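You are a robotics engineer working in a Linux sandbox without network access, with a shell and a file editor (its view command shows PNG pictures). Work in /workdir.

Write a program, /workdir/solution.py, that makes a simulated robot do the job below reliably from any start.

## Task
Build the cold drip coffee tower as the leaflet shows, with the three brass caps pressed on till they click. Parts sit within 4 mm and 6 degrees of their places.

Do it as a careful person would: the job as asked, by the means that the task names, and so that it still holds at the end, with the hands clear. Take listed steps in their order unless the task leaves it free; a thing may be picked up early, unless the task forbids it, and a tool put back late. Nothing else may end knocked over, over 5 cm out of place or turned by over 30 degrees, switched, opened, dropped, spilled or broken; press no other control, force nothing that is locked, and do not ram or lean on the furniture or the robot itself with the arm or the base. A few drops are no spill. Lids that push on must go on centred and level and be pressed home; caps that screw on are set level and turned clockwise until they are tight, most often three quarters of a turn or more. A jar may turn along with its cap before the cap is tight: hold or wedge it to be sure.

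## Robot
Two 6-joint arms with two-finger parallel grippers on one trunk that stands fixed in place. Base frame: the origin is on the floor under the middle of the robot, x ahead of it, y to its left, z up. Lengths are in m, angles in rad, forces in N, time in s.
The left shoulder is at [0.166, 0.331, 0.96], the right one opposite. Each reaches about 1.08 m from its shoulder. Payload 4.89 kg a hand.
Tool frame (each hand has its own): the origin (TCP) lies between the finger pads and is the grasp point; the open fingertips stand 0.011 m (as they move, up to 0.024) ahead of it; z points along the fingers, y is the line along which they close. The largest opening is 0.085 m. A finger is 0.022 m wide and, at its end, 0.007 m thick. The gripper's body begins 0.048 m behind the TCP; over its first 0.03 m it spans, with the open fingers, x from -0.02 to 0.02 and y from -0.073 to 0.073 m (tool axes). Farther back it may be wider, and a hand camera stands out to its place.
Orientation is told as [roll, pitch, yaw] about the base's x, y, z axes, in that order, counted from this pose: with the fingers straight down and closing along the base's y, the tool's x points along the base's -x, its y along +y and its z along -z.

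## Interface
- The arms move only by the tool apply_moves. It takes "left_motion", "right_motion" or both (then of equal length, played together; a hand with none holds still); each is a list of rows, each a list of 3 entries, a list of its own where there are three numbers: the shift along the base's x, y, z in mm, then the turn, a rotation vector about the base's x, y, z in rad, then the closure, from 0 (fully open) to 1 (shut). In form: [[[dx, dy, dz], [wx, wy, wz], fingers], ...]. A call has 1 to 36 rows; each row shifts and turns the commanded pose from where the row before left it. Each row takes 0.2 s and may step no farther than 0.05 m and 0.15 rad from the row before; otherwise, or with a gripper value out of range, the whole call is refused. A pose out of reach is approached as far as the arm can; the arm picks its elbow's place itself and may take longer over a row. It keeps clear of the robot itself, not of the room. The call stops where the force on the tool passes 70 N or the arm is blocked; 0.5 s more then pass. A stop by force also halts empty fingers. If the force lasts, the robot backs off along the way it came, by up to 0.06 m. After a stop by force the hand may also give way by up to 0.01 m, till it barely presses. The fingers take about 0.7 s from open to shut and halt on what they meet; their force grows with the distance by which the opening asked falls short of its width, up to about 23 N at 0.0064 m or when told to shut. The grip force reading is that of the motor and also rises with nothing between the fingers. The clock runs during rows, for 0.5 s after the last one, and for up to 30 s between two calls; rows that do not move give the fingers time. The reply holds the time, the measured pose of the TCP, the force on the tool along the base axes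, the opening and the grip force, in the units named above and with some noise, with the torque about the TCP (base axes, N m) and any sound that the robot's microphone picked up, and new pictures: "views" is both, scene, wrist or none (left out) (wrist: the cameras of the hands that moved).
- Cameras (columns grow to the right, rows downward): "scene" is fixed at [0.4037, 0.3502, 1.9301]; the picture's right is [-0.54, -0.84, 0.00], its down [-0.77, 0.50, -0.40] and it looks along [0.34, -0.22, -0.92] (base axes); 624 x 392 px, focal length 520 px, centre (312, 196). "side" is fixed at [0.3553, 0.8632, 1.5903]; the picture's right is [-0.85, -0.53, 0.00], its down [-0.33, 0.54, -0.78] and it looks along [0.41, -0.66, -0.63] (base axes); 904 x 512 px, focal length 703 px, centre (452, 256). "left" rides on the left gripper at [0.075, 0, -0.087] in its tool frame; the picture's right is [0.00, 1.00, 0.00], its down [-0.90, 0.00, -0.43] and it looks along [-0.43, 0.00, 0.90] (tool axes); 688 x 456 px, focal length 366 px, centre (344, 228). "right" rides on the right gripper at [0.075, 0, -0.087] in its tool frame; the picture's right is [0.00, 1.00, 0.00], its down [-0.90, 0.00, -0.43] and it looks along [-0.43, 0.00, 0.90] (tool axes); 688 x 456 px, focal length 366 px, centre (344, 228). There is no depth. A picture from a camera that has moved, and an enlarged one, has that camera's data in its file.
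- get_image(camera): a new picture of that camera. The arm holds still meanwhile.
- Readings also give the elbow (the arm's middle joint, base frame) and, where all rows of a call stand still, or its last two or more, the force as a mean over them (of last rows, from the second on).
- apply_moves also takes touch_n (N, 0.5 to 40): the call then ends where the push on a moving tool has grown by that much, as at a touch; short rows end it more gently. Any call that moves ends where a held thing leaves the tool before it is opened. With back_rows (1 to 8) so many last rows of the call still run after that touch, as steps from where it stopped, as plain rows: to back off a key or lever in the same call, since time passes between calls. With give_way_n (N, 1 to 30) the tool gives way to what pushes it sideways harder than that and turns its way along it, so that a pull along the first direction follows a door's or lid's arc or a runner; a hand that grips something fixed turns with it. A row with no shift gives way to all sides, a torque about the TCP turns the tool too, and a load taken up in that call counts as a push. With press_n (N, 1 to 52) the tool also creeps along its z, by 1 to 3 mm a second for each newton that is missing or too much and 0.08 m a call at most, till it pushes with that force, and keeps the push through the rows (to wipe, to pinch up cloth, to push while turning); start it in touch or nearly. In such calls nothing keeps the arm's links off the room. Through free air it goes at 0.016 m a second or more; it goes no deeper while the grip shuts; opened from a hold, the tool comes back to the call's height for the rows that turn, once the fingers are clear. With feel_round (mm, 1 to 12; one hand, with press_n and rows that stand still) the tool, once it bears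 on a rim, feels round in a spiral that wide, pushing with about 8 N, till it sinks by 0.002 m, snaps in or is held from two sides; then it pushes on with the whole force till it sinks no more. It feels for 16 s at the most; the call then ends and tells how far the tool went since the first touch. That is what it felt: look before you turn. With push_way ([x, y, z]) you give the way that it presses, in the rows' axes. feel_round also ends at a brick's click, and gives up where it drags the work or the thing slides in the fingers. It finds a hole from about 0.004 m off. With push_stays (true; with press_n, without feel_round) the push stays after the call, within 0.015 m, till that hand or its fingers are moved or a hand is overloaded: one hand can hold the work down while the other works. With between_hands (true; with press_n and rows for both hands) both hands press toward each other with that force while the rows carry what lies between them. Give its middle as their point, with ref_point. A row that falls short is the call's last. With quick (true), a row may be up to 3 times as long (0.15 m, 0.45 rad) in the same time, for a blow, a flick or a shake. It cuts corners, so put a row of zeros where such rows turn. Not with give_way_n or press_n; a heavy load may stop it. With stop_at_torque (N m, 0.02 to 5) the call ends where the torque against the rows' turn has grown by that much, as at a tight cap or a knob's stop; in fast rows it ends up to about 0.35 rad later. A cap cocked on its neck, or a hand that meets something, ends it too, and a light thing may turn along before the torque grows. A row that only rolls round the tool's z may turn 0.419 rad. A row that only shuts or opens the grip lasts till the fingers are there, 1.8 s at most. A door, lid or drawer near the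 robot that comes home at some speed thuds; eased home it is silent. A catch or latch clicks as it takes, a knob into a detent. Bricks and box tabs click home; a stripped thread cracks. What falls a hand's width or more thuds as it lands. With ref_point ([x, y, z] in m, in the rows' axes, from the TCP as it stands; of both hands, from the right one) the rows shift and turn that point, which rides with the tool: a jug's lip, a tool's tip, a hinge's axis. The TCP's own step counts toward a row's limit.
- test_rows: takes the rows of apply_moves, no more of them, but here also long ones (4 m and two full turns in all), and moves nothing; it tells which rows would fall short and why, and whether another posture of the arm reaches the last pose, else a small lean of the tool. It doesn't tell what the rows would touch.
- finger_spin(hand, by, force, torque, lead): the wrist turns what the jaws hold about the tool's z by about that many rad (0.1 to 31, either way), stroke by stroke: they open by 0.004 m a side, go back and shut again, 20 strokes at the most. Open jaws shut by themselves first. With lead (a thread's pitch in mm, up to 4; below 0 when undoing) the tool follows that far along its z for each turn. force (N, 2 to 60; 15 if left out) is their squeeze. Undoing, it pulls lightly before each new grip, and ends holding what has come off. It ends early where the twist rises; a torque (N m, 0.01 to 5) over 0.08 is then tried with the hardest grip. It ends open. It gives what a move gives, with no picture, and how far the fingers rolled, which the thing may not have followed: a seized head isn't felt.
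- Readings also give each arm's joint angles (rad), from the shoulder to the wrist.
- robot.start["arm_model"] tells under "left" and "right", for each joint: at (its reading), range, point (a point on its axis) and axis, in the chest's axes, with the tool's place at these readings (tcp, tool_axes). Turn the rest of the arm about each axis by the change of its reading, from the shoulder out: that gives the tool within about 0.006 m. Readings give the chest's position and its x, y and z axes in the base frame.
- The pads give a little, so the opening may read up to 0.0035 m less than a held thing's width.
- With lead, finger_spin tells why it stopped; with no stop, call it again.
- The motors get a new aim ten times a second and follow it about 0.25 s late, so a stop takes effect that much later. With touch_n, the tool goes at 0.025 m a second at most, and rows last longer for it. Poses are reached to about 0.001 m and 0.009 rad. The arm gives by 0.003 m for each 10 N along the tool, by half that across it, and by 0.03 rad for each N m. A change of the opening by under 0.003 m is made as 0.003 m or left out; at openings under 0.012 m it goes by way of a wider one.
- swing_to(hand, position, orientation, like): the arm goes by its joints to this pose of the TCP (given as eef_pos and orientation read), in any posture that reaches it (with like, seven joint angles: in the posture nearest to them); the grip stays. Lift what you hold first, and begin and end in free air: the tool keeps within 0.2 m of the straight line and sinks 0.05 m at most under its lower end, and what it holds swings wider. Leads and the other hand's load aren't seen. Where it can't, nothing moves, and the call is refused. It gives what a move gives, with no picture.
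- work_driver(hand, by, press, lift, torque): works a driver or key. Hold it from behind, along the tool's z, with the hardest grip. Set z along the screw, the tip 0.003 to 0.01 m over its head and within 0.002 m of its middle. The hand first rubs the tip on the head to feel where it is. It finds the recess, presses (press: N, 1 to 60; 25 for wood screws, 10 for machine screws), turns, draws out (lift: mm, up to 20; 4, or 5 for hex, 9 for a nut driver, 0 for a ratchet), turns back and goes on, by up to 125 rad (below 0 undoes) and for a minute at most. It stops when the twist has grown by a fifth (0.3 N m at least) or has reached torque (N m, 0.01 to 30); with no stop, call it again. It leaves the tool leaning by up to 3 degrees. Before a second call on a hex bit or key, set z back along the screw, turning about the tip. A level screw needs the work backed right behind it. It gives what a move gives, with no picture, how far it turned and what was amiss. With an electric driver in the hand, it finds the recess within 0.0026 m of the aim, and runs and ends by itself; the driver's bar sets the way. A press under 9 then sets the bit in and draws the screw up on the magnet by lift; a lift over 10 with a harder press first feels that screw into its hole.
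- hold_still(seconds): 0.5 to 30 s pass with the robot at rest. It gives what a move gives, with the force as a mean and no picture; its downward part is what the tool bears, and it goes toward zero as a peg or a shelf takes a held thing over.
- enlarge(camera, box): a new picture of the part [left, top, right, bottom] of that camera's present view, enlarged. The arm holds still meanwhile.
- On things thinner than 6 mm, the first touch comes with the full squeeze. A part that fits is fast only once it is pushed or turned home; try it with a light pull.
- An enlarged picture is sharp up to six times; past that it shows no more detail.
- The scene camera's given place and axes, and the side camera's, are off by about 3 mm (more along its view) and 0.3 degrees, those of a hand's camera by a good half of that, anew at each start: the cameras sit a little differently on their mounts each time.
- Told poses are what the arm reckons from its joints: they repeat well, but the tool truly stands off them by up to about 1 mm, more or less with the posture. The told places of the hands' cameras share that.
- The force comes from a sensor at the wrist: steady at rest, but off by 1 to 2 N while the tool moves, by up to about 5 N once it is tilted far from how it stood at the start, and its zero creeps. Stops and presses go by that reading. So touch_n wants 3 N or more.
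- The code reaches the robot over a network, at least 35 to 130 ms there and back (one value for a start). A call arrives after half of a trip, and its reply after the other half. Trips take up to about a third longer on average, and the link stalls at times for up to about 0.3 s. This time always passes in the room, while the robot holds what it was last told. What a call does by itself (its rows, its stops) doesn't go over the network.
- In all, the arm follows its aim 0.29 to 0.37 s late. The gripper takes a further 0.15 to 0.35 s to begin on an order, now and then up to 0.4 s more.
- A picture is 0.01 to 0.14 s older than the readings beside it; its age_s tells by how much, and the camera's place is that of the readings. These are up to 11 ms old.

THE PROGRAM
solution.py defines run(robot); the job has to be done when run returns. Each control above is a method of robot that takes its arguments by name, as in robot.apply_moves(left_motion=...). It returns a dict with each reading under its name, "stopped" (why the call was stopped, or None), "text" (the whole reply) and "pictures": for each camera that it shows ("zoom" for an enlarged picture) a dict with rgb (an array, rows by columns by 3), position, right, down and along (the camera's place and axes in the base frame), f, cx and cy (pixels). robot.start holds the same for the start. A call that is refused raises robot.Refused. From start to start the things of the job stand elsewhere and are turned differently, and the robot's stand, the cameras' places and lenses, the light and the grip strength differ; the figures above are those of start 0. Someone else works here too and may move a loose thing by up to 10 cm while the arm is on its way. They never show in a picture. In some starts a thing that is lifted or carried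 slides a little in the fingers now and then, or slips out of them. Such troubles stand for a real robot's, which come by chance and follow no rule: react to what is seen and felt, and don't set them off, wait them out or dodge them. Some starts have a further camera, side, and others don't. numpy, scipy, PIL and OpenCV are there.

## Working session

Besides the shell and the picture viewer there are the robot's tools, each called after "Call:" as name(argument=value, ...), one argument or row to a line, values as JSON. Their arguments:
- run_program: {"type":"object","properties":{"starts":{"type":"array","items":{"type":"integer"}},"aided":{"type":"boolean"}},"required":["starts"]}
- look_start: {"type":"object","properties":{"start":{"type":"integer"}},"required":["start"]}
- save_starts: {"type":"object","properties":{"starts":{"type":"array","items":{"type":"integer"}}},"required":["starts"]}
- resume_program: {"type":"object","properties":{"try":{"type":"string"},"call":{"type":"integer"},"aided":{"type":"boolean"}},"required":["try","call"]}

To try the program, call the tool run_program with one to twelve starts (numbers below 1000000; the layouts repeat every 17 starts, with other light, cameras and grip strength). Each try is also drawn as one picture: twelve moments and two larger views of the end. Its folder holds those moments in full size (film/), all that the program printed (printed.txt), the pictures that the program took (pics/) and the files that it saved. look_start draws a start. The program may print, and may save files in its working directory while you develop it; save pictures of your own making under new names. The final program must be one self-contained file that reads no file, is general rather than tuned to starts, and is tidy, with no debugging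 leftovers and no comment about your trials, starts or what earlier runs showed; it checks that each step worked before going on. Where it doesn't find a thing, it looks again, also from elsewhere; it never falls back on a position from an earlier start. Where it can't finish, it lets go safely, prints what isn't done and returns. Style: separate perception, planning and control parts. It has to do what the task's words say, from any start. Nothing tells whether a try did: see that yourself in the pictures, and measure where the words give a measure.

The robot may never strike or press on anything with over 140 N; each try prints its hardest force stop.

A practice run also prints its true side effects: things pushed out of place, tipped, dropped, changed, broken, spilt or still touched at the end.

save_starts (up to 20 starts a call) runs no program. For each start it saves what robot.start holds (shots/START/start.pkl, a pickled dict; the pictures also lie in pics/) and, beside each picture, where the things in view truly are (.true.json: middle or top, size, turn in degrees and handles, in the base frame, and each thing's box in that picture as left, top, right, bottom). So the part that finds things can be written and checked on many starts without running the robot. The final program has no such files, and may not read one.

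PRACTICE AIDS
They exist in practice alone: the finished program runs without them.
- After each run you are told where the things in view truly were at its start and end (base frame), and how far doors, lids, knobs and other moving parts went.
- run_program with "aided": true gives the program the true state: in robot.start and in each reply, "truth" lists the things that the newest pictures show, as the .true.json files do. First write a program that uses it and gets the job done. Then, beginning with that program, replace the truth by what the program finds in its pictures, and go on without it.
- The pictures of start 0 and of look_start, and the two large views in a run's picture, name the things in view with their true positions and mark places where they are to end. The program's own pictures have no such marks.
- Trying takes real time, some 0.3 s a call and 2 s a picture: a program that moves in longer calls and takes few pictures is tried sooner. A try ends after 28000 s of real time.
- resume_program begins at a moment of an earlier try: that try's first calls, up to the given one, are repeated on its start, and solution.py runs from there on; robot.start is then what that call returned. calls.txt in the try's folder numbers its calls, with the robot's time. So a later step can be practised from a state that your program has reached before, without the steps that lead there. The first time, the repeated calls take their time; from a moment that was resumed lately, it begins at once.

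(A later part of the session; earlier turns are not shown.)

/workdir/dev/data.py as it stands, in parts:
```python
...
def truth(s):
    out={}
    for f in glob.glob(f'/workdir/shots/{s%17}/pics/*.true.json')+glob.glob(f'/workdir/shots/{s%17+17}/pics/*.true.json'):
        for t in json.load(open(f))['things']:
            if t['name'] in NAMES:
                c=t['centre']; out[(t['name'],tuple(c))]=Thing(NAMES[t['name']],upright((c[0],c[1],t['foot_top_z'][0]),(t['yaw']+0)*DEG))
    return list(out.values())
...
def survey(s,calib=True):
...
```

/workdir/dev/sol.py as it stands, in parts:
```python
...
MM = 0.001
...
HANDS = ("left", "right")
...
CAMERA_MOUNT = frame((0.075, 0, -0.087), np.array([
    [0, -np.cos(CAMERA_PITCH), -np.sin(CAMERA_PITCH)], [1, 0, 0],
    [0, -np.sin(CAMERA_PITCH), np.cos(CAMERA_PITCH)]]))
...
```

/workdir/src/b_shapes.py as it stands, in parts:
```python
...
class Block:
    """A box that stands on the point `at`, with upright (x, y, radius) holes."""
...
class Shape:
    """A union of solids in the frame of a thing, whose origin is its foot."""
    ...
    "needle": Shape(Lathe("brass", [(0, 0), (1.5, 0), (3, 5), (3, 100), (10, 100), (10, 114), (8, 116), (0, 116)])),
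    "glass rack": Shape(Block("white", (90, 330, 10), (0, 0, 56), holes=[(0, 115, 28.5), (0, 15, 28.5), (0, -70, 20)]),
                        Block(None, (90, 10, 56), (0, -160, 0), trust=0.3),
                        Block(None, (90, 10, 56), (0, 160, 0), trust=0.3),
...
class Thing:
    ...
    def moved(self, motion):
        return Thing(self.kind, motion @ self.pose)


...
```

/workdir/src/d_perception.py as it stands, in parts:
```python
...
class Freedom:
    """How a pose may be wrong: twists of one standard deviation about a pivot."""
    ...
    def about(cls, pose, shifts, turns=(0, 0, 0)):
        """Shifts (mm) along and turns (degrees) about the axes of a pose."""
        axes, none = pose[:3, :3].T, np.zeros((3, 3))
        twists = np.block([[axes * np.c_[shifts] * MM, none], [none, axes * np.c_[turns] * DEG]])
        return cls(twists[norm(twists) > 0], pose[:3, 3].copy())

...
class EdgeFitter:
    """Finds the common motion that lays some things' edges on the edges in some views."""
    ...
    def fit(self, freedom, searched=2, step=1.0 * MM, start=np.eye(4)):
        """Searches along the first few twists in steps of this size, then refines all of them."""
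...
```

```bash
cd /workdir && cat src/c_robot_model.py src/d_perception.py
```

```text
# ============================================================================
# The robot's shape and kinematics
# ============================================================================

FULL_OPENING = 0.0852
FINGERS_DOWN = np.diag([-1.0, 1.0, -1.0])
CAMERA_PITCH = 25.49 * DEG
# The hand camera in the tool frame; its axes are the picture's right, its down and the view.
CAMERA_MOUNT = frame((0.075, 0, -0.087), np.array([
    [0, -np.cos(CAMERA_PITCH), -np.sin(CAMERA_PITCH)], [1, 0, 0],
    [0, -np.sin(CAMERA_PITCH), np.cos(CAMERA_PITCH)]]))


def fingertip(opening):
    """How far the fingertips stand ahead of the TCP."""
    return np.sqrt(0.05715 ** 2 - (opening / 2 - 0.0055) ** 2) - 0.0325


def hand_balls(opening):
    """Balls (x, y, z, radius) that fill the hand, in the tool frame; the pads' come first."""
    half, tip = opening / 2 / MM, fingertip(opening) / MM
    pads = [(x, half + 3.7, tip - back, 3.7) for x in (-7.3, -2.4, 2.4, 7.3) for back in (3.7, 9, 15, 22, 29, 35)]
    pads += [(x, half + y, tip - 0.5, 0.5) for x in (-10.5, 10.5) for y in (0.5, 6.5)]
    links = [(x, half + 9, tip - back, 5) for x in (-3.5, 3.5) for back in (10, 18, 26, 34)]
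    elbow = np.array([np.interp(half, (0, 12, 28, 43), (56, 59, 63, 64)),
                      np.interp(half, (0, 12, 28, 43), (-64, -69, -78, -87))])
    knuckle, heel = np.array([half + 25, tip - 49]), np.array([half + 8, tip - 44])
    for x in (-8, 8):
        links += [(x, *(knuckle + share * (elbow - knuckle)), 7.5) for share in np.linspace(0, 1, 5)]
        links += [(x, *(heel + knuckle) / 2, 7.5)]
        links += [(1.5 * x, *(heel + share * ([13, -78] - heel)), 7.5) for share in np.linspace(0, 0.75, 4)]
    body = [(x, y, -59, 11) for x in (-9, 9) for y in (-13, 0, 13)]
    body += [(0, y, -80, 21) for y in (-24, 0, 24)] + [(0, y, -82, 13) for y in (-48, 48)]
    body += [(x, y, -112, 15) for x, y, _ in circle(25, 0, 8)]
    body += [(0, 0, z, 42) for z in (-140, -170, -200, -230, -255, -274)]
    body += [(x, y, z, 10) for x in (-36, -46) for y in (-7, 7) for z in (-90, -102, -114)]
    body += [(79, 0, -100, 23), (58, 0, -112, 11), (45, 0, -119, 11)]
    mirrored = [[(x, side * y, z, r) for side in (1, -1) for x, y, z, r in balls] for balls in (pads, links)]
    return np.array(mirrored[0] + mirrored[1] + body) * MM


PAD_BALLS = 56


def placed_balls(poses, balls):
    """The balls at each of the poses: an array of poses by balls by (x, y, z, radius)."""
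    centres = balls[..., :3] @ poses[:, :3, :3].transpose(0, 2, 1) + poses[:, None, :3, 3]
    return np.concatenate([centres, np.broadcast_to(balls[..., 3:], centres.shape[:2] + (1,))], -1)


@dataclass(frozen=True)
class Arm:
    """One arm in one posture of its wrist.  The left arm is the mirror image of the right one."""
    hand: str
    flipped: bool = False

    SHOULDER = np.array([0.06, -0.42, 0.96])
    UPPER_ARM, FOREARM, ASIDE, WRIST, HAND = 0.425, 0.392, 0.134, 0.1, 0.242
    LIMITS = np.array([(-2.9, 2.9), (-1.6, 1.9), (0.2, 2.75), (-1.1, 4.7), (-2.85, 2.85), (-2.98, 2.98)]).T

    @property
    def mirror(self):
        return np.diag([1, 1 if self.hand == "right" else -1, 1, 1.0])

    @staticmethod
    def plane(swing):
        """The level directions along and across the arm."""
        along = np.stack([np.cos(swing), np.sin(swing), 0 * swing], -1)
        return along, np.cross(Z, along)

    def joints(self, poses):
        """The six joint angles for each tool pose; NaN where it is out of reach."""
        poses, sign = self.mirror @ poses @ self.mirror, -1 if self.flipped else 1
        side, pointing = poses[:, :3, 0], poses[:, :3, 2]
        wrist = poses[:, :3, 3] - self.HAND * pointing - self.SHOULDER
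        with np.errstate(invalid="ignore"):
            swing = np.arctan2(wrist[:, 1], wrist[:, 0]) - np.arcsin(self.ASIDE / norm(wrist[:, :2]))
            along, across = self.plane(swing)
            slope = np.arctan2(np.sum(pointing * along, 1), pointing[:, 2]) % (2 * np.pi) - sign * np.pi / 2
            link = np.sin(slope)[:, None] * along + np.cos(slope)[:, None] * Z
            out, up = np.sum((wrist - self.WRIST * link) * along, 1), (wrist - self.WRIST * link)[:, 2]
            bend = (out ** 2 + up ** 2 - self.UPPER_ARM ** 2 - self.FOREARM ** 2) / (2 * self.UPPER_ARM * self.FOREARM)
            elbow = np.arccos(bend)
            lift = np.arctan2(out, up) - np.arctan2(self.FOREARM * np.sin(elbow), self.UPPER_ARM + self.FOREARM * bend)
            roll = np.arctan2(np.sum(side * np.cross(link, pointing), 1), -np.sum(side * link, 1))
            joints = np.c_[swing, lift, elbow, lift + elbow + np.pi / 2 - slope,
                           sign * np.arccos(np.sum(pointing * across, 1)), roll]
        allowed = np.all((joints > self.LIMITS[0]) & (joints < self.LIMITS[1]), 1) & (np.abs(joints[:, 4]) > 0.3)
        return np.where(allowed[:, None], joints, np.nan)

    def chain(self, joints):
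        """The directions of the upper arm, the forearm, the wrist's link and across the arm."""
        along, across = self.plane(joints[:, 0])
        lift, elbow, pitch = joints[:, 1:4].T
        slopes = lift, lift + elbow, lift + elbow + np.pi / 2 - pitch
        return *(np.sin(slope)[:, None] * along + np.cos(slope)[:, None] * Z for slope in slopes), across

    def poses(self, joints):
        upper, fore, link, across = self.chain(joints)
        yaw, roll = joints[:, 4:5], joints[:, 5:6]
        pointing = np.cos(yaw) * across + np.sin(yaw) * np.cross(across, link)
        side = np.sin(roll) * np.cross(link, pointing) - np.cos(roll) * link
        poses = np.tile(np.eye(4), (len(joints), 1, 1))
        poses[:, :3] = np.stack([side, np.cross(pointing, side), pointing,
                                 self.SHOULDER + self.UPPER_ARM * upper + self.FOREARM * fore + self.ASIDE * across
                                 + self.WRIST * link + self.HAND * pointing], -1)
        return self.mirror @ poses @ self.mirror

    def balls(self, joints):
        """Balls that fill the arm's links, for each set of joint angles; the wrist's come last."""
        shares = [(s, 0, 0, 0.138, 0.062) for s in np.linspace(0.2, 1, 6)] + [(1, 0, 0, 0.06, 0.062)]
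        shares += [(1, s, 0, 0.007, 0.06 if s < 0.1 else 0.044) for s in np.linspace(0, 1, 10)]
        shares += [(1, 1, 0, aside, 0.044) for aside in (-0.015, 0.05, 0.09)]
        shares += [(1, 1, s, self.ASIDE, 0.044) for s in (-0.15, 0.25, 0.65, 1)]
        shares = np.array(shares) * [self.UPPER_ARM, self.FOREARM, self.WRIST, 1, 1]
        centres = self.SHOULDER + np.einsum("bk,knj->nbj", shares[:, :4], self.chain(joints))
        radii = np.broadcast_to(shares[:, 4:], centres.shape[:2] + (1,))
        return np.concatenate([centres @ self.mirror[:3, :3], radii], -1)


# ============================================================================
# Perception
# ============================================================================

# The limits of each colour in (brightness, red over green, green over blue), against the table's grey.
COLOURS = {
    "grey": [(-0.7, 0.25), (-0.06, 0.06), (-0.06, 0.06)],
    "white": [(0.17, 2), (-0.03, 0.09), (-0.05, 0.09)],
    "black": [(-4, -0.55), (-0.12, 0.08), (-0.15, 0.08)],
    "steel": [(-1.6, -0.1), (-0.1, 0.07), (-0.15, 0.07)],
    "glass": [(-0.8, 0.6), (-0.25, -0.045), (-0.1, 0.1)],
    "walnut": [(-1.7, 0.1), (0.16, 0.5), (0.0, 0.29)],
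    "beech": [(-0.9, 0.5), (0.1, 0.25), (0.2, 0.44)],
    "brass": [(-1.6, 1), (0.02, 0.45), (0.4, 2)],
}
COLOUR_BLUR = (0.1, 0.03, 0.05)


class View:
    """A picture and the camera that took it."""

    def __init__(self, picture, camera, blockers=np.zeros((0, 4)), grey=None):
        self.rgb = np.asarray(picture["rgb"])
        self.focal, self.centre = picture["f"], np.array([picture["cx"], picture["cy"]])
        self.size = np.array(self.rgb.shape[1::-1])
        self.camera, self.eye, self.blockers, self.grey = camera, camera[:3, 3], blockers, grey
        self.gradients, self.shares = {}, {}

    def tints(self):
        red, green, blue = cv2.split(np.log(cv2.GaussianBlur(self.rgb.astype(np.float32), (0, 0), 0.7) + 8))
        return np.dstack([(red + green + blue) / 3, red - green, green - blue])

    def share(self, colour):
        """For each pixel, how well it fits the colour, from 0 to 1."""
        if colour not in self.shares:
            tints, (low, high) = self.tints() - np.float32(self.grey), np.float32(COLOURS[colour]).T
            depth = np.minimum(tints - low, high - tints) / np.float32(COLOUR_BLUR)
            self.shares[colour] = np.clip(0.5 + depth.min(2), 0, 1).astype(np.float16)
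        return self.shares[colour]

    def at(self, image, points):
        columns, rows = self.project(points)[0].astype(int).T
        return image[rows, columns].astype(float)

    def uncovered(self, things):
        """A mask of the pixels that show neither the robot nor one of the things."""
        mask = np.ones(self.rgb.shape[:2], np.uint8)
        for pixel, depth, radius in zip(*self.project(self.blockers[:, :3]), self.blockers[:, 3]):
            if depth > radius + 15 * MM:
                cv2.circle(mask, tuple(map(int, pixel)), int(self.focal * (1.15 * radius + 1.5 * MM) / depth), 0, -1)
        for thing in things:
            for solid in thing.shape.solids:
                pixels, depth = self.project(carry(thing.pose, solid.hull))
                if depth.min() > 20 * MM:
                    hull = cv2.convexHull(pixels.astype(np.int32))
                    cv2.fillConvexPoly(mask, hull, 0)
                    cv2.polylines(mask, [hull], True, 0, 4)
        return mask

    def project(self, points):
        """Pixels (from the picture's corner) and depths of points."""
        local = (points - self.eye) @ self.camera[:3, :3]
        depth = np.maximum(local[..., 2], 1e-3)
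        return self.centre + self.focal * local[..., :2] / depth[..., None], depth

    def pixel_size(self, point):
        return self.project(point)[1] / self.focal

    def frames(self, pixels, border=3):
        return np.all((pixels > border) & (pixels < self.size - border), -1)

    def pixel_motion(self, points, motions):
        """How the pixels of points move with their motions (points by motions by 3)."""
        pixels, depth = self.project(points)
        local = motions @ self.camera[:3, :3]
        sideways = local[..., :2] - ((pixels - self.centre) / self.focal)[:, None] * local[..., 2:]
        return sideways * (self.focal / depth)[:, None, None]

    def behind_robot(self, points):
        rays, centres = points - self.eye, self.blockers[:, :3] - self.eye
        along = unit(rays) @ centres.T
        hit = np.sum(centres ** 2, 1) - along ** 2 < (self.blockers[:, 3] + 1.5 * MM) ** 2
        return np.any(hit & (along > 0) & (along < norm(rays)[:, None]), 1)

    def sees(self, points, things):
        """Which points lie in the picture with nothing opaque before them."""
        seen = self.frames(self.project(points)[0]) & ~self.behind_robot(points)
        marks = np.r_[1:8, 8:60:2.5, 60:300:5] * MM
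        rays = self.eye - points[seen]
        probes = points[seen, None] + unit(rays)[:, None] * np.minimum(marks, norm(rays)[:, None])[..., None]
        inside = distance_to(things, probes.reshape(-1, 3), 1 * MM, opaque=True) < -0.3 * MM
        seen[seen] = ~inside.reshape(-1, len(marks)).any(1)
        return seen

    def contrast(self, pixels, normals, detail):
        """Squared contrast across and along edges through the pixels, at a scale of `detail` pixels."""
        shrink = 2 ** max(int(np.log2(max(detail, 1))), 0)
        if shrink not in self.gradients:
            image = cv2.resize(self.rgb.astype(np.float32), None, fx=1 / shrink, fy=1 / shrink,
                               interpolation=cv2.INTER_AREA)
            image = np.log(cv2.GaussianBlur(image, (0, 0), 0.8) + 30)
            grey = image.mean(2, keepdims=True)
            image = np.concatenate([grey, 1.2 * cv2.GaussianBlur(image - grey, (0, 0), 0.6)], 2)
            dx, dy = (cv2.Scharr(image, -1, *order, scale=1 / 32) for order in ((1, 0), (0, 1)))
            self.gradients[shrink] = np.dstack([(dx * dx).sum(2), (dx * dy).sum(2), (dy * dy).sum(2)])
        where = (pixels / shrink - 0.5).astype(np.float32)
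        xx, xy, yy = np.moveaxis(cv2.remap(self.gradients[shrink], where, None, cv2.INTER_LINEAR), -1, 0)
        nx, ny = normals[:, :1], normals[:, 1:]
        across = xx * nx * nx + 2 * xy * nx * ny + yy * ny * ny
        return across, xx + yy - across


FAINT_EDGE = 0.022


@dataclass
class Freedom:
    """How a pose may be wrong: twists of one standard deviation about a pivot."""
    twists: np.ndarray
    pivot: np.ndarray

    @classmethod
    def about(cls, pose, shifts, turns=(0, 0, 0)):
        """Shifts (mm) along and turns (degrees) about the axes of a pose."""
        axes, none = pose[:3, :3].T, np.zeros((3, 3))
        twists = np.block([[axes * np.c_[shifts] * MM, none], [none, axes * np.c_[turns] * DEG]])
        return cls(twists[norm(twists) > 0], pose[:3, 3].copy())

    @classmethod
    def level(cls, pivot, across, up, swing=0.0, lean=0.0):
        """Shifts across and up (mm), a swing about the upright and a lean (degrees)."""
        sizes = np.r_[across * MM, across * MM, up * MM, lean * DEG, lean * DEG, swing * DEG]
        twists = np.diag(sizes)[[0, 1, 5, 2, 3, 4]]
        return cls(twists[norm(twists) > 0], np.array(pivot))

    def motions(self, points):
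        return self.twists[:, :3] + np.cross(self.twists[:, 3:], (points - self.pivot)[:, None])

    def apply(self, pose, amounts):
        return twisted(pose, amounts @ self.twists, self.pivot)


@dataclass
class Fit:
    """A motion that brings some things onto their picture, and the share of their edges that bear it out."""
    motion: np.ndarray
    support: float = 0.0
    seen: float = 0.0


class EdgeFitter:
    """Finds the common motion that lays some things' edges on the edges in some views."""

    def __init__(self, parts, views, others=()):
        self.parts, self.views, self.others = parts, views, list(others)

    def edges(self, motion):
        """For each view, the edge points that it sees after the motion, with tangents and weights."""
        moved, result = [part.moved(motion) for part in self.parts], []
        for view in self.views:
            outlines = []
            for part, there in zip(self.parts, moved):
                points, tangents, weights = part.shape.outline(carry(inverse(there.pose), view.eye))
                outlines.append((carry(part.pose, points), tangents @ part.pose[:3, :3].T, weights))
            points, tangents, weights = (np.concatenate(column) for column in zip(*outlines))
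            seen = view.sees(carry(motion, points), self.others + moved)
            if seen.sum() >= 8:
                result.append((view, points[seen], tangents[seen], weights[seen]))
        return result

    @staticmethod
    def in_picture(view, motion, points, tangents):
        points = carry(motion, points)
        along = unit(view.pixel_motion(points, (tangents @ motion[:3, :3].T)[:, None])[:, 0])
        return points, *view.project(points), along[:, ::-1] * [1, -1]

    def search(self, start, freedom, amounts, detail):
        """The row of amounts at which the edges lie best."""
        scores, total = np.zeros(len(amounts)), 1e-9
        for view, points, tangents, weights in self.edges(start):
            points, pixels, depth, normals = self.in_picture(view, start, points, tangents)
            moved = pixels[:, None] + amounts @ view.pixel_motion(points, freedom.motions(points))
            across, along = view.contrast(moved, normals, detail * view.focal / np.median(depth))
            scores += weights @ (np.maximum(across - 3 * along, 0) / (across + along + (2 * FAINT_EDGE) ** 2))
            total += weights.sum()
        return amounts[np.argmax(scores / total - 0.004 * np.sum(amounts ** 2, 1))]

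    def measure(self, view, motion, points, tangents, reach):
        """The offsets (m) from model edges to the picture's nearest edges, and how clear those are."""
        points, pixels, depth, normals = self.in_picture(view, motion, points, tangents)
        scale = view.focal / np.median(depth)
        detail = max(reach * scale / 4, 1.0)
        spread = max(reach * scale, 2.0)
        offsets = np.linspace(-1.5, 1.5, 19) * spread
        across, along = view.contrast(pixels[:, None] + normals[:, None] * offsets[:, None], normals, detail)
        strength = np.sqrt(np.maximum(across, 0))
        clear = np.maximum(across - 2 * along, 0) / (across + along + FAINT_EDGE ** 2)
        peak = (strength[:, 1:-1] >= strength[:, :-2]) & (strength[:, 1:-1] > strength[:, 2:])
        merit = peak * (clear * strength ** 0.25)[:, 1:-1] * np.exp(-(offsets[1:-1] / spread) ** 2)
        rows, best = np.arange(len(points)), merit.argmax(1) + 1
        before, top, after = (strength[rows, best + k] for k in (-1, 0, 1))
        fine = np.clip(0.5 * (after - before) / np.maximum(2 * top - before - after, 1e-9), -1, 1)
        offset = (offsets[best] + fine * (offsets[1] - offsets[0])) * depth / view.focal
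        return points, normals * (depth / view.focal)[:, None], offset, clear[rows, best] * peak.any(1), spread / scale

    def refine(self, start, freedom, amounts, reaches):
        fit = Fit(freedom.apply(start, amounts))
        for reach in reaches:
            edges = self.edges(fit.motion)
            for _ in range(3):
                matrix, pull, found, total = np.eye(len(amounts)), -amounts, 0.0, 0.0
                for view, points, tangents, weights in edges:
                    points, normals, offset, clear, spread = self.measure(view, fit.motion, points, tangents, reach)
                    slopes = np.einsum("nkj,nj->nk", view.pixel_motion(points, freedom.motions(points)), normals)
                    near = 1 / (1 + (2.5 * offset / spread) ** 2)
                    noise = np.hypot(0.15 * MM, spread / 4) ** 2 * max(len(points) / 12, 1)
                    weighted = slopes.T * (weights * clear * near / noise)
                    matrix, pull = matrix + weighted @ slopes, pull + weighted @ offset
                    found += weights @ (np.minimum(clear / 0.4, 1) * (np.abs(offset) < 0.6 * spread))
                    total += weights.sum()
                amounts = amounts + np.linalg.solve(matrix, pull)
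                fit = Fit(freedom.apply(start, amounts), found / max(total, 1), total)
        return fit

    def fit(self, freedom, searched=2, step=1.0 * MM, start=np.eye(4)):
        """Searches along the first few twists in steps of this size, then refines all of them."""
        lever = np.r_[1, 1, 1, [0.7 * max(part.shape.radius for part in self.parts)] * 3]
        ranges = [steps(2.5, min(step / size, 2.5)) if k < searched else [0.0]
                  for k, size in enumerate(norm(freedom.twists * lever))]
        amounts = self.search(start, freedom, grid(*ranges), step)
        return self.refine(start, freedom, amounts, [1.5 * step, 0.9 * MM, 0.5 * MM])


class PadEdges:
    """The straight edges of the open finger pads, as the hand's camera sees them."""

    LINES = [((11.5, 43.7, -25), (11.5, 43.7, 5)), ((11.5, 50.4, -25), (11.5, 50.4, 5)),
             ((-10.5, 42.6, -20), (-10.5, 42.6, 5)), ((-5.5, 42.6, 11), (6.5, 42.6, 11)),
             ((10.5, 43.5, 9), (10.5, 49, 9)), ((11.5, 44, -26.5), (11.5, 49.5, -26.5))]
    at, colour, trust = np.zeros(3), "glass", 1.0
    hull = corners = np.array([[-11, -50, -27], [11, 50, 11]]) * MM

    def edges(self, eye):
        for (start, end), side in itertools.product(self.LINES, (1, -1)):
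            start, end = (np.array(point) * [1, side, 1] * MM for point in (start, end))
            for share in (0, 1 / 3, 2 / 3):
                yield line_edge(start + share * (end - start), start + (share + 1 / 3) * (end - start))


SHAPES["pads"] = Shape(PadEdges())


def calibrate_mount(pictures):
    """Where a hand's camera truly sits in the tool frame, from its pictures of the open fingers."""
    views = [View(picture, CAMERA_MOUNT) for picture in pictures]
    freedom = Freedom.about(CAMERA_MOUNT, (2, 2, 2.5), (0.15, 0.15, 0.15))
    fit = EdgeFitter([Thing("pads", np.eye(4))], views).fit(freedom, searched=3, step=0.6 * MM)
    return inverse(fit.motion) @ CAMERA_MOUNT if fit.support > 0.4 else CAMERA_MOUNT
```

```bash
cd /workdir && cat src/e_finding.py; cat dev/data.py dev/viz.py dev/build.py; cat /tmp/t13.py
```

```text
def table_grey(views, height):
    """The tint of the bare table in the views of one camera."""
    places, samples = grid(np.arange(0.62, 1.1, 0.015), np.arange(-0.45, 0.55, 0.015), [height]), []
    for view in views:
        samples.append(view.at(view.tints(), places[view.sees(places, [])]))
    samples = np.vstack(samples)
    warmth = samples[:, 1] + samples[:, 2]
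    grey = np.median(samples[warmth < np.median(warmth)], 0)
    for _ in range(3):
        grey = np.median(samples[norm((samples - grey) / [0.4, 0.06, 0.06]) < 1], 0)
    return grey


@cache
def colour_samples(kind, rest="upright"):
    """For each colour of a thing at rest on a level at the origin, points that have this colour."""
    samples = {}
    for solid in SHAPES[kind].solids:
        if solid.colour:
            samples.setdefault(solid.colour, []).append(solid.samples(rest_pose(kind, rest)))
    return {colour: np.vstack(points) for colour, points in samples.items()}


def body_points(thing):
    """For each colour of a thing, points in the room that have this colour."""
    pose = thing.pose @ inverse(rest_pose(thing.kind, "upright"))
    return {colour: carry(pose, points) for colour, points in colour_samples(thing.kind).items()}


def colour_match(thing, views, others):
    """How well the views show a thing's colours where it is thought to be, and how much they see of it."""
    matches, seen = [], []
    for colour, points in body_points(thing).items():
        shares = np.concatenate([view.at(view.share(colour), points[view.sees(points, others)]) for view in views])
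        matches.append((shares.sum() + 0.5) / (len(shares) + 1))
        seen.append(len(shares) / len(points))
    return np.prod(matches) ** (1 / len(matches)), min(seen)


class Evidence:
    """What some views show over the table, level by level, apart from the things already known."""

    CORNER, CELL, CELLS, RIM = np.array([0.59, -0.69]), 3 * MM, (190, 460), 100

    def __init__(self, views, known):
        self.views, self.masks, self.levels = views, [view.uncovered(known) for view in views], {}

    def level(self, colour, height):
        """Maps of how many views show the colour at this height, and of how many see there at all."""
        key = colour, round(height / MM)
        if key not in self.levels:
            size, total = np.add(self.CELLS, 2 * self.RIM), 0
            corner = np.r_[self.CORNER - self.RIM * self.CELL, height]
            for view, mask in zip(self.views, self.masks):
                lens = np.array([[view.focal, 0, view.centre[0] - 0.5], [0, view.focal, view.centre[1] - 0.5], Z])
                warp = lens @ view.camera[:3, :3].T @ np.c_[Y * self.CELL, X * self.CELL, corner - view.eye]
                image = np.dstack([view.share(colour) * mask, mask]).astype(np.float32)
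                ahead = np.add.outer(warp[2, 1] * np.arange(size[0]), warp[2, 0] * np.arange(size[1])) > -warp[2, 2]
                total = total + ahead[..., None] * cv2.warpPerspective(
                    image, warp, tuple(size[::-1]), flags=cv2.INTER_LINEAR | cv2.WARP_INVERSE_MAP)
            self.levels[key] = total
        return self.levels[key]

    def share(self, colour, points, stride=1, prior=0.0):
        """The colour's share among the points, with their origin at each cell in turn."""
        total = 0
        for x, y, z in points:
            row, column = self.RIM + round(x / self.CELL), self.RIM + round(y / self.CELL)
            total = total + self.level(colour, z)[row:row + self.CELLS[0]:stride, column:column + self.CELLS[1]:stride]
        doubt = 0.3 * len(points)
        return (total[..., 0] + prior * doubt) / (total[..., 1] + doubt)

    def apart(self, kind, pose, floor, stride):
        """How clearly a thing so posed would stand out: a board from its plane, others from the floor."""
        solid = SHAPES[kind].solids[0]
        if isinstance(solid, Block):
            return 1 - self.share(solid.colour, carry(pose, solid.border(9 * MM)), stride, prior=0.5)
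        hull, ways = carry(pose, SHAPES[kind].hull), circle(1, 0, 16)
        around = hull[np.argmax(ways @ hull.T, 1)] + 12 * MM * ways
        around[:, 2] = hull[:, 2].min()
        return self.share(floor, around, stride, prior=0.5)

    def candidates(self, kind, rest, height, floor="grey", count=4, square=False):
        """The likeliest poses of a thing that rests in this way on a level."""
        samples, radius = colour_samples(kind, rest), SHAPES[kind].radius
        stride, period = (2 if radius > 0.1 else 1), (0.0 if square else yaw_period(kind, rest))
        yaws = np.linspace(0, period, int(period * radius / (4 * MM * stride)) + 1, endpoint=False)
        scores = []
        for yaw in yaws:
            pose = upright(Z * height, yaw)
            inside = np.prod([self.share(colour, carry(pose, points), stride) for colour, points in samples.items()], 0)
            apart = self.apart(kind, pose @ rest_pose(kind, rest), floor, stride)
            scores.append(inside ** (1 / len(samples)) * (0.15 + 0.85 * apart))
        best, which = np.max(scores, 0), np.argmax(scores, 0)
        peaks = np.argwhere((best == ndimage.maximum_filter(best, 7)) & (best > max(0.5 * best.max(), 0.12)))
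        peaks = sorted(map(tuple, peaks), key=lambda peak: -best[peak])[:count]
        return [upright(np.r_[self.CORNER + np.multiply(peak, stride * self.CELL), height], yaws[which[peak]])
                @ rest_pose(kind, rest) for peak in peaks]


def closest_views(thing, views, others, count):
    """The views that show the thing largest and most whole."""
    points = np.vstack(list(body_points(thing).values()))
    merits = [view.sees(points, others).mean() / view.pixel_size(thing.middle) for view in views]
    return [views[k] for k in np.argsort(merits)[::-1][:count] if merits[k] > 0.25 * max(merits)]


@dataclass
class Sighting:
    thing: Thing
    support: float
    colour: float

    @property
    def merit(self):
        return self.support * np.sqrt(self.colour)


def confirm(thing, views, others, slack=1.0):
    """Fits a thing near a guessed pose, also in the other turns that look much alike, and rates the result."""
    close = closest_views(thing, views, others, 3)
    standing = abs(thing.pose[2, 2]) > 0.95
    period = YAW_PERIODS.get(thing.kind, 0.0 if standing else np.pi / 4)
    swing = min(3 * MM / thing.shape.radius / DEG, 10) if period else 0
    freedom, fits = Freedom.level(thing.middle, 3.5 * slack, slack, swing), []
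    for yaw in np.arange(0, 2 * np.pi - 0.01, period or 2 * np.pi):
        start = twisted(np.eye(4), np.r_[0, 0, 0, Z * yaw], thing.middle)
        fits.append(EdgeFitter([thing], close, others).fit(freedom, 3 if period else 2, 1.5 * slack * MM, start))
    fit = max(fits, key=lambda each: each.support)
    thing = thing.moved(fit.motion)
    return Sighting(thing, fit.support, colour_match(thing, close or views, others)[0])


def overlaps(thing, others):
    points = np.vstack(list(body_points(thing).values()))
    twins = any(other.kind == thing.kind and norm(other.middle - thing.middle) < 18 * MM for other in others)
    return twins or np.mean(distance_to(others, points, 1 * MM) < -1 * MM) > 0.15


class Finder:
    """Looks through the views taken so far for the things that the world lacks."""

    SURE, LIKELY = 0.42, 0.27
    USUAL_REST = {"plate": ("upright", STAND_HEIGHT * MM, "grey"), "long post": ("upright", 10 * MM, "white"),
                  "short post": ("upright", 10 * MM, "white"), "cap": ("lying", 0, "grey"),
                  "leaflet": ("propped", 0, "grey")}

    def __init__(self, world, close_views, far_views):
        self.world, self.close_views, self.views = world, close_views, close_views + far_views

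    def guesses(self, kind, count):
        """Batches of poses to try for a kind of thing, the more usual ones first."""
        if kind in RACK_SLOTS:
            yield self.world.free_slots(kind)
        evidence = Evidence(self.views, self.world.things)
        rest, height, floor = self.USUAL_REST.get(kind, ("upright", 0, "grey"))
        if kind in FIXTURES:
            yield evidence.candidates(kind, rest, TABLE_HEIGHT, floor, count + 2, square=True)
        yield evidence.candidates(kind, rest, TABLE_HEIGHT + height, floor, 2 * count + 1)

    def find(self, kind):
        """Adds the sure sightings of a kind to the world, and returns the doubtful ones, best first."""
        doubtful = []
        for batch in self.guesses(kind, self.world.missing()[kind]):
            slack = 2.5 if kind == "leaflet" else 1.0
            sightings = [confirm(Thing(kind, pose), self.close_views, self.world.things, slack) for pose in batch]
            for sighting in sorted(sightings, key=lambda each: -each.merit):
                if sighting.merit > self.LIKELY and not overlaps(sighting.thing, self.world.things):
                    if sighting.merit < (self.LIKELY if kind == "leaflet" else self.SURE):
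                        doubtful.append(sighting)
                        continue
                    self.world.add(sighting.thing)
                    print(kind, sighting.thing.position.round(3), round(sighting.support, 2), round(sighting.colour, 2))
                    if kind not in self.world.missing():
                        return []
        return sorted(doubtful, key=lambda each: -each.merit)
import pickle,json,glob
from sol import *
NAMES={'tower base':'base','tower plate':'plate','long post':'long post','short post':'short post','carafe':'carafe','drip funnel':'funnel','coffee chamber':'chamber','filter sieve':'sieve','drip spreader':'spreader','water globe':'globe','globe stopper':'stopper'}
def truth(s):
    out={}
    for f in glob.glob(f'/workdir/shots/{s%17}/pics/*.true.json')+glob.glob(f'/workdir/shots/{s%17+17}/pics/*.true.json'):
        for t in json.load(open(f))['things']:
            if t['name'] in NAMES:
                c=t['centre']; out[(t['name'],tuple(c))]=Thing(NAMES[t['name']],upright((c[0],c[1],t['foot_top_z'][0]),(t['yaw']+0)*DEG))
    return list(out.values())
def told_camera(p): return frame(p['position'],np.c_[p['right'],p['down'],p['along']])
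def tool_of(read,hand,pic):
    R=Rotation.from_matrix(told_camera(pic)[:3,:3]@CAMERA_MOUNT[:3,:3].T).as_matrix()
    return frame(read[hand+'_eef_pos'],R)
def survey(s,calib=True):
    run='007' if s<9 else '010'
    log=pickle.load(open(f'/workdir/runs/{run}_start{s}/log.pkl','rb'))
    views={'left':[],'right':[],'scene':[],'zoom':[],'side':[]}
    mount={h:calibrate_mount([e['pic'] for e in log if e['cam']==h][:3]) if calib else CAMERA_MOUNT for h in HANDS}
    for e in log:
        h=e['cam']
        if h in HANDS:
            T=tool_of(e['read'],h,e['pic'])
            v=View(e['pic'],T@mount[h],placed_balls(T[None],hand_balls(0.0852))[0][:-10]); v.tool=T
        else: v=View(e['pic'],told_camera(e['pic']))
        views[h].append(v)
    views['left']=views['left'][1:]; views['right']=views['right'][1:]
    for k in('left','right','scene'):
        g=table_grey(views[k][1:],0.74)
        for v in views[k]: v.grey=g
    return views,mount
from rect import load,save,rect,side
def closeup(f,hand='right',s=0):
    p=load(f); st=pickle.load(open(f'/workdir/shots/{s}/start.pkl','rb')); q=st['pictures'][hand]
    m=calibrate_mount([q]); T=tool_of(st,hand,q)
    fix=inverse(told_camera(q))@T@m
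    v=View(p,told_camera(p)@fix); v.pic=dict(p,position=v.eye,right=v.camera[:3,0],down=v.camera[:3,1],along=v.camera[:3,2]); return v
def lying(xy,yaw,r=0.011,h=0.014,z=0.74):
    return upright((xy[0],xy[1],z+r),yaw)@turn(Y*np.pi/2)@frame((0,0,-h))
def on_plane(v,px,z):
    d=v.camera[:3,:3]@np.r_[(np.array(px)-v.centre)/v.focal,1]; return v.eye+d*(z-v.eye[2])/d[2]
from sol import *
from rect import save
def draw(view,kind,pose,others=(),pad=25,size=420,im=None):
    """crop round a thing with its model edges"""
    e=EdgeFitter([Thing(kind,pose)],[view],others).edges(np.eye(4))
    if not e: return np.zeros((size,size,3),np.uint8)
    px=view.project(e[0][1])[0]
    c=(px.max(0)+px.min(0))/2; h=(px.max(0)-px.min(0)).max()/2*1.15+3; s=size/2/h
    A=np.array([[s,0,size/2-s*(c[0]-0.5)-0.5],[0,s,size/2-s*(c[1]-0.5)-0.5]])
    out=cv2.warpAffine(view.rgb,A,(size,size),flags=cv2.INTER_CUBIC); out=(255*(out/255.)**0.75).astype(np.uint8)
    for p in (px-c)*s+size/2-0.5: cv2.circle(out,(int(p[0]*8),int(p[1]*8)),8,(0,255,255),-1,cv2.LINE_AA,3)
    return out
import glob,sys
src=''.join(open(f).read() for f in sorted(glob.glob('/workdir/src/*.py')))
open('/workdir/dev/sol.py','w').write(src)
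extra=''.join('\n\n'+open(f).read() for f in sys.argv[1:])
open('/workdir/solution.py','w').write(src.rstrip('\n')+'\n'+extra) if (len(sys.argv)>1 or 'def run(' in src) else None
import sys,time,io,contextlib; sys.path.insert(0,'/workdir/dev')
from data import *
np.set_printoptions(precision=3,suppress=True,linewidth=170)
for s in map(int,sys.argv[1:]):
    V,m=survey(s); T=truth(s); w=World(); F=Finder(w,V['left'][1:]+V['right'][1:],V['scene'][1:]); t0=time.time(); D=[]
    buf=io.StringIO()
    with contextlib.redirect_stdout(buf):
        for kind in KIT: D+=F.find(kind)
    low=[l for l in buf.getvalue().splitlines() if float(l.split()[-2])*float(l.split()[-1])**.5<0.5]
    err=[(t.kind,round(min([norm(t.position-o.position)/MM for o in w.all(t.kind)]+[999]),1)) for t in T]
    print(s,'%.0fs'%(time.time()-t0),w.missing(),[e for e in err if e[1]>2.5],[(d.thing.kind,d.thing.position,round(d.support,2),round(d.colour,2)) for d in D],low)
    pickle.dump([(t.kind,t.pose) for t in w.things],open(f'/workdir/dev/world{s}.pkl','wb'))
```

View /workdir/start0/pics/000_side.png

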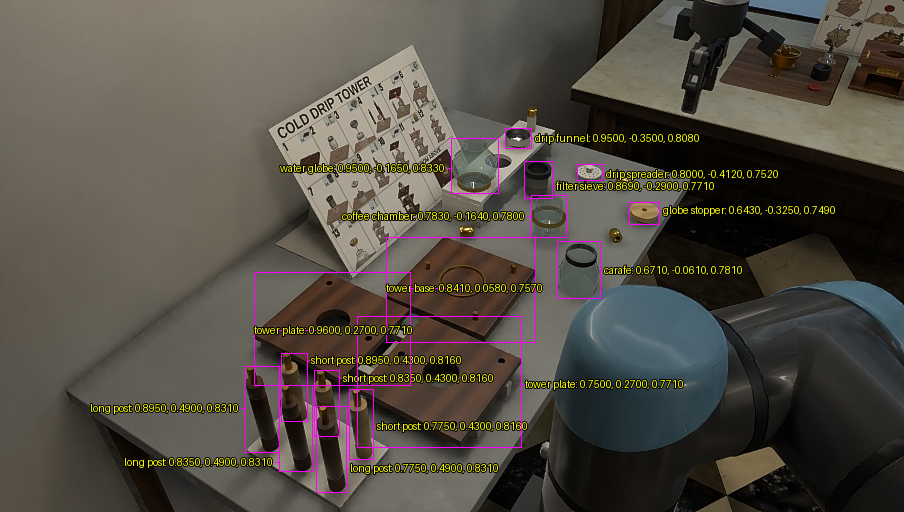

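```bash
cd /workdir && cat dev/lib0.py dev/e5.py; cat /tmp/t2.py; ls runs; ls runs/010_start9 runs/010_start9/pics; cat dev/mont.py
```

```text
import numpy as np
from scipy.spatial.transform import Rotation as Rot
R0=np.diag([-1.,1,-1])
M=np.diag([1.,-1,1])
LO=np.array([-2.967,-1.658,0.035,-1.152,-2.967,-3.054]); HI=np.array([2.967,1.955,2.862,4.765,2.967,3.054])
def ik(hand,p,R):
    p=np.array(p,float)
    if hand=='left': p=M@p; R=M@R@M
    z=R[:,2]; w=p-0.242*z-np.array([0.06,-0.42,0.96])
    q1=np.arctan2(w[1],w[0])-np.arcsin(0.134/np.hypot(w[0],w[1]))
    u=np.array([np.cos(q1),np.sin(q1),0]); n=np.array([-u[1],u[0],0])
    q6=np.arccos(z@n); a=np.arctan2(z@u,z[2])%(2*np.pi)-np.pi/2
    d=np.sin(a)*u+np.cos(a)*np.array([0,0,1.])
    r=w@u-0.1*np.sin(a); h=w[2]-0.1*np.cos(a)
    c=(r*r+h*h-0.425**2-0.392**2)/(2*0.425*0.392)
    if abs(c)>1: return None
    q4=np.arccos(c); q2=np.arctan2(r,h)-np.arctan2(0.392*np.sin(q4),0.425+0.392*c)
    q5=q2+q4+np.pi/2-a
    x0=-d; y0=np.cross(z,x0); q7=np.arctan2(R[:,0]@y0,R[:,0]@x0)
    return np.array([q1,q2,q4,q5,q6,q7])
def pose(r,hand):
    return np.array(r[hand+'_eef_pos']),Rot.from_euler('xyz',r[hand+'_orientation']).as_matrix()@R0
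def ori(az,tilt,flip=False):
    R=Rot.from_euler('z',az).as_matrix()@Rot.from_euler('y',-tilt).as_matrix()@R0
    return R@np.diag([-1.,-1,1]) if flip else R
CAM=np.array([0.075,0,-0.087]); ALONG=np.array([-0.431,0,0.9023])
def view_pose(target,dist,az,tilt,flip=False,up=0.2):
    R=ori(az,tilt,flip)
    d=Rot.from_euler('y',up).apply(ALONG)
    return np.array(target)-R@(d*dist)-R@CAM,R
class Dev:
    def __init__(s,robot):
        s.robot=robot; s.r=robot.start; s.g={'left':0,'right':0}
    def move(s,hand,p,R,g=None,step=0.04,**kw):
        if g is not None: s.g[hand]=g
        p0,Ra=pose(s.r,hand); d=np.array(p)-p0; w=Rot.from_matrix(R@Ra.T).as_rotvec()
        n=int(max(np.linalg.norm(d)/step,np.linalg.norm(w)/0.12))+1
        rows=[[list(d/n*1000),list(w/n),s.g[hand]]]*n+[[[0,0,0],[0,0,0],s.g[hand]]]
        while rows:
            s.r=s.robot.apply_moves(**{hand+'_motion':rows[:36]},**kw); rows=rows[36:]
            if s.r['stopped']: print('STOP',s.r['stopped']); break
        pp,_=pose(s.r,hand)
        if np.linalg.norm(pp-p)>0.003: print('short',hand,p,pp)
        return s.r
    def zoom(s,hand,pt,size):
        p,R=pose(s.r,hand); c=p+R@CAM; v=np.array(pt)-c
        al=R@ALONG; rt=R[:,1]; dn=np.cross(al,rt); z=v@al
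        u=344+365.5*(v@rt)/z; w=228+365.5*(v@dn)/z; h=max(365.5*size/z/2,38); k=h*688/456
        return s.robot.enlarge(camera=hand,box=[int(max(0,u-k)),int(max(0,w-h)),int(min(688,u+k)),int(min(456,w+h))])
import time,pickle
def run(robot):
    D=Dev(robot); log=[]; t0=time.time()
    def keep(r):
        for k,p in r['pictures'].items():
            log.append(dict(cam=k,pic=p,read={a:b for a,b in r.items() if a not in('pictures','text','arm_model')}))
    def both(pl,Rl,pr,Rr,views='wrist'):
        plan={}
        for h,p,R in(('left',pl,Rl),('right',pr,Rr)):
            p0,Ra=pose(D.r,h); plan[h]=(np.array(p)-p0,Rot.from_matrix(R@Ra.T).as_rotvec())
        n=int(max(max(np.linalg.norm(d)/0.045,np.linalg.norm(w)/0.13) for d,w in plan.values()))+1
        D.r=robot.apply_moves(views=views,**{h+'_motion':[[list(d/n*1000),list(w/n),0]]*n+[[[0,0,0],[0,0,0],0]] for h,(d,w) in plan.items()})
        keep(D.r)
    keep(D.r)
    both([0.45,0.60,1.1],ori(0,0),[0.45,-0.60,1.1],ori(0,0),'both')
    both([0.70,0.46,1.08],ori(0,0),[0.70,-0.42,1.08],ori(0,0))
    both([0.72,0.20,1.08],ori(0,0),[0.72,-0.16,1.08],ori(0,0))
    both([0.85,0.22,1.08],ori(0,0.15),[0.87,-0.40,1.06],ori(0,0.15))
    both([0.60,0.36,1.02],ori(0,0.5),[0.58,-0.28,0.86],ori(0,0.8))
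    pickle.dump(log,open('log.pkl','wb'))
    r=robot.test_rows(right_motion=[[[600,0,0],[0,0,0],0]]); print({k:v for k,v in r.items() if k!='pictures'})
    print([k for k in D.r])
import sys; sys.path.insert(0,'/workdir/dev')
from data import *; from viz import *
np.set_printoptions(precision=2,suppress=True,linewidth=170)
res={0:[],1:[]}
for s in range(9):
    T=truth(s); line=''
    for cal in(0,1):
        V,m=survey(s,cal)
        for h in HANDS:
            E=[]
            for t in T:
                if (h=='left')!=(t.kind in('plate','long post','short post')) or t.kind in('globe','carafe','base'): continue
                f=EdgeFitter(t.kind,V[h][2:],[o for o in T if o is not t]).fit(t.pose,Freedom.about(t.pose,(2,2,2),(0,0,1 if t.kind in('base','plate') else 0)))
                if f.support>0.6: E.append((f.pose[:3,3]-t.position)/MM)
            e=np.median(E,0); res[cal].append(e); line+=f' {e}'
    print(s,line)
for c in(0,1): print(c,np.mean(res[c],0),np.std(res[c],0))
002_start0
003_start0
004_start0
005_start0
006_start0
007_start0
007_start1
007_start2
007_start3
007_start4
007_start5
007_start6
007_start7
007_start8
010_start10
010_start11
010_start12
010_start13
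010_start14
010_start15
010_start16
010_start9
runs/010_start9:
calls.txt
film
film.png
log.pkl
pics
printed.txt
solution.py

runs/010_start9/pics:
000_left.json
000_left.png
000_right.json
000_right.png
000_scene.json
000_scene.png
000_side.json
000_side.png
001_left.json
001_left.png
001_right.json
001_right.png
001_scene.json
001_scene.png
002_left.json
002_left.png
002_right.json
002_right.png
003_left.json
003_left.png
003_right.json
003_right.png
004_left.json
004_left.png
004_right.json
004_right.png
006_left.json
006_left.png
006_right.json
006_right.png
import sys,glob
from PIL import Image, ImageDraw
def mont(files,out,cols=3,scale=1.0,gain=1.0):
    ims=[Image.open(f).convert('RGB') for f in files]
    w=int(max(i.size[0] for i in ims)*scale); h=int(max(i.size[1] for i in ims)*scale)
    W=Image.new('RGB',(w*min(cols,len(ims)),h*((len(ims)+cols-1)//cols)))
    for k,(i,f) in enumerate(zip(ims,files)):
        i=i.resize((int(i.size[0]*scale),int(i.size[1]*scale)),Image.LANCZOS)
        if gain!=1: i=i.point(lambda v:min(255,int(255*(v/255)**(1/gain))))
        ImageDraw.Draw(i).text((3,3),f.split('/')[-1],fill=(255,255,0))
        W.paste(i,((k%cols)*w,(k//cols)*h))
    W.save(out)
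if __name__=='__main__':
    out,cols,scale=sys.argv[1],int(sys.argv[2]),float(sys.argv[3])
    mont(sys.argv[4:],out,cols,scale,1.3)
```

```bash
cd /workdir && python - <<'E'
import re
p='src/d_perception.py'; s=open(p).read()
s=s.replace("((11.5, 50.4, -25), (11.5, 50.4, 5))","((11.5, 48.8, -25), (11.5, 48.8, 5))").replace("((10.5, 43.5, 9), (10.5, 49, 9)), ((11.5, 44, -26.5), (11.5, 49.5, -26.5))]","((11.5, 44, 7.2), (11.5, 48.4, 7.2)), ((11.5, 44, -26.4), (11.5, 48.4, -26.4))]")
open(p,'w').write(s)
p='src/b_shapes.py'; s=open(p).read()
s=s.replace("""Shape(Block("white", (90, 330, 10), (0, 0, 56), holes=[(0, 115, 28.5), (0, 15, 28.5), (0, -70, 20)]),""","""Shape(Block("white", (90, 330, 10), (0, 0, 56),
                              holes=[(0, 115, 28.5), (0, 15, 28.5), (0, -70, 20), (0, -135, 4)]),""")
open(p,'w').write(s)
p='src/e_finding.py'; s=open(p).read()
s=s.replace("""    SURE, LIKELY = 0.42, 0.27
""","""    SURE = {"cap": 0.35, "globe": 0.27, "glass rack": 0.36, "chamber": 0.38, "leaflet": 0.27}
""")
s=s.replace("""        doubtful = []
        for batch""","""        doubtful, sure = [], self.SURE.get(kind, 0.42)
        for batch""")
s=s.replace("sighting.merit > self.LIKELY and","sighting.merit > 0.62 * sure and").replace("""(self.LIKELY if kind == "leaflet" else self.SURE)""","sure")
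open(p,'w').write(s)
E
python dev/build.py
cat > /tmp/t2.py <<'E'
import sys; sys.path.insert(0,'/workdir/dev')
from data import *; from viz import *
np.set_printoptions(precision=2,suppress=True,linewidth=170)
res={0:[],1:[]}
for s in range(17):
    T=truth(s); line=''
    for cal in(0,1):
        V,m=survey(s,cal)
        for h in HANDS:
            E=[]
            for t in T:
                if (h=='left')!=(t.kind in('plate','long post','short post')) or t.kind in('globe','carafe','base'): continue
                f=EdgeFitter([t],V[h][1:],[o for o in T if o is not t]).fit(Freedom.about(t.pose,(2,2,2),(0,0,1 if t.kind in('base','plate') else 0)),3)
                if f.support>0.6: E.append((t.moved(f.motion).position-t.position)/MM)
            e=np.median(E,0); res[cal].append(e); line+=f' {e}'
    print(s,line,[((m[h]-CAMERA_MOUNT)[:3,3]/MM) for h in HANDS])
for c in(0,1): print(c,np.mean(res[c],0),np.std(res[c],0))
E
time python /tmp/t2.py
```

```text
0  [0.45 1.67 1.85] [ 0.47 -0.55  0.77] [ 0.93 -0.47  0.26] [ 0.6  -0.08  0.29] [array([-0.44, -1.76,  1.99]), array([-0.3 ,  0.7 ,  0.93])]
1  [ 0.35 -0.43  0.76] [ 1.16 -1.47  0.41] [ 0.39  0.46 -0.36] [ 0.75 -0.72  0.25] [array([-0.29,  1.28,  1.06]), array([ 0.42,  0.86, -0.41])]
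2  [0.56 2.01 0.48] [-1.12 -2.71  3.79] [0.19 0.92 0.48] [ 0.51 -0.89  1.71] [array([ 0.31, -0.83, -0.1 ]), array([-2.23,  0.75,  4.74])]
3  [ 2.61  0.51 -0.05] [0.55 0.97 0.5 ] [2.03 0.66 0.84] [ 0.3   0.16 -0.16] [array([ 0.33,  0.14, -1.55]), array([ 0.06, -0.48,  1.67])]
4  [-1.59  1.95  0.3 ] [ 0.16  1.14 -0.32] [ 0.19  0.63 -0.52] [0.48 0.68 0.14] [array([-1.92, -0.91,  1.21]), array([-0.25, -0.39, -0.59])]
5  [-0.59 -0.67  1.55] [-1.63  2.57  0.18] [ 1.18 -0.35  0.86] [-0.13  0.66 -0.84] [array([-1.89,  0.23,  1.34]), array([-1.77, -1.08,  2.19])]
6  [-0.16 -0.26 -0.19] [0.47 0.18 0.11] [ 0.07  0.32 -0.49] [-1.34 -0.04 -0.63] [array([-0.37,  0.52,  0.35]), array([1.77, 0.27, 0.18])]
7  [ 0.68 -0.74  0.53] [-1.64 -0.63 -0.04] [ 0.18 -0.23 -0.72] [-1.11  0.51 -0.57] [array([0.46, 0.41, 1.44]), array([-0.35,  0.94,  1.76])]
8  [ 1.28 -2.74  1.13] [0.91 1.05 2.16] [-0.21 -0.74 -0.19] [ 1.52 -0.76  1.62] [array([1.51, 1.81, 1.65]), array([-1.27, -1.38,  1.34])]
9  [ 0.47 -0.28 -1.12] [-0.77 -0.42  0.09] [ 0.31 -1.05 -0.75] [-0.41  0.34 -0.6 ] [array([ 0.08, -0.65, -0.67]), array([-0.57,  0.9 ,  1.93])]
10  [-0.2   0.29  1.38] [0.88 0.46 0.1 ] [ 0.2   0.25 -0.28] [0.98 1.03 0.21] [array([-0.23,  0.09,  1.91]), array([-0.19,  0.51,  0.25])]
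11  [-3.36 -0.39 -0.23] [ 2.01 -0.7   1.27] [-0.29 -0.34 -0.73] [-0.13 -0.74 -0.09] [array([-2.75, -0.17,  1.55]), array([ 2.08, -0.22,  0.13])]
12  [-1.44 -1.89 -2.22] [ 1.74 -0.27 -0.72] [-0.81 -0.79 -0.84] [ 0.69 -0.69 -0.84] [array([-0.69,  0.83, -1.42]), array([ 1.23, -0.49, -0.87])]
13  [ 0.72  0.13 -2.93] [-0.92 -0.91 -1.13] [-0.28  0.38 -0.49] [ 0.28 -0.07 -0.3 ] [array([ 0.97,  0.02, -3.1 ]), array([-0.97,  0.5 , -0.49])]
14  [ 0.58  0.57 -0.35] [ 0.   -1.26  1.52] [ 0.49 -0.77 -0.63] [ 0.07 -0.32  0.43] [array([ 0.08, -1.5 ,  0.31]), array([-0.33,  1.15,  2.2 ])]
15  [-1.05  0.23 -0.53] [-0.86  0.11 -2.15] [ 0.13 -0.66 -0.42] [ 0.04  0.25 -0.41] [array([-1.12, -0.61,  0.  ]), array([-1.03,  0.03, -2.01])]
16  [-0.4  -2.8  -1.88] [0.77 0.06 0.63] [-0.62 -1.44 -1.22] [ 0.85 -0.65  0.16] [array([ 0.37,  1.41, -1.  ]), array([-0.36, -0.66,  0.69])]
0 [ 0.03 -0.15  0.17] [1.19 1.27 1.32]
1 [ 0.24 -0.13 -0.14] [0.68 0.63 0.67]
real	0m57.184s
user	1m13.467s
sys	0m1.383s
```

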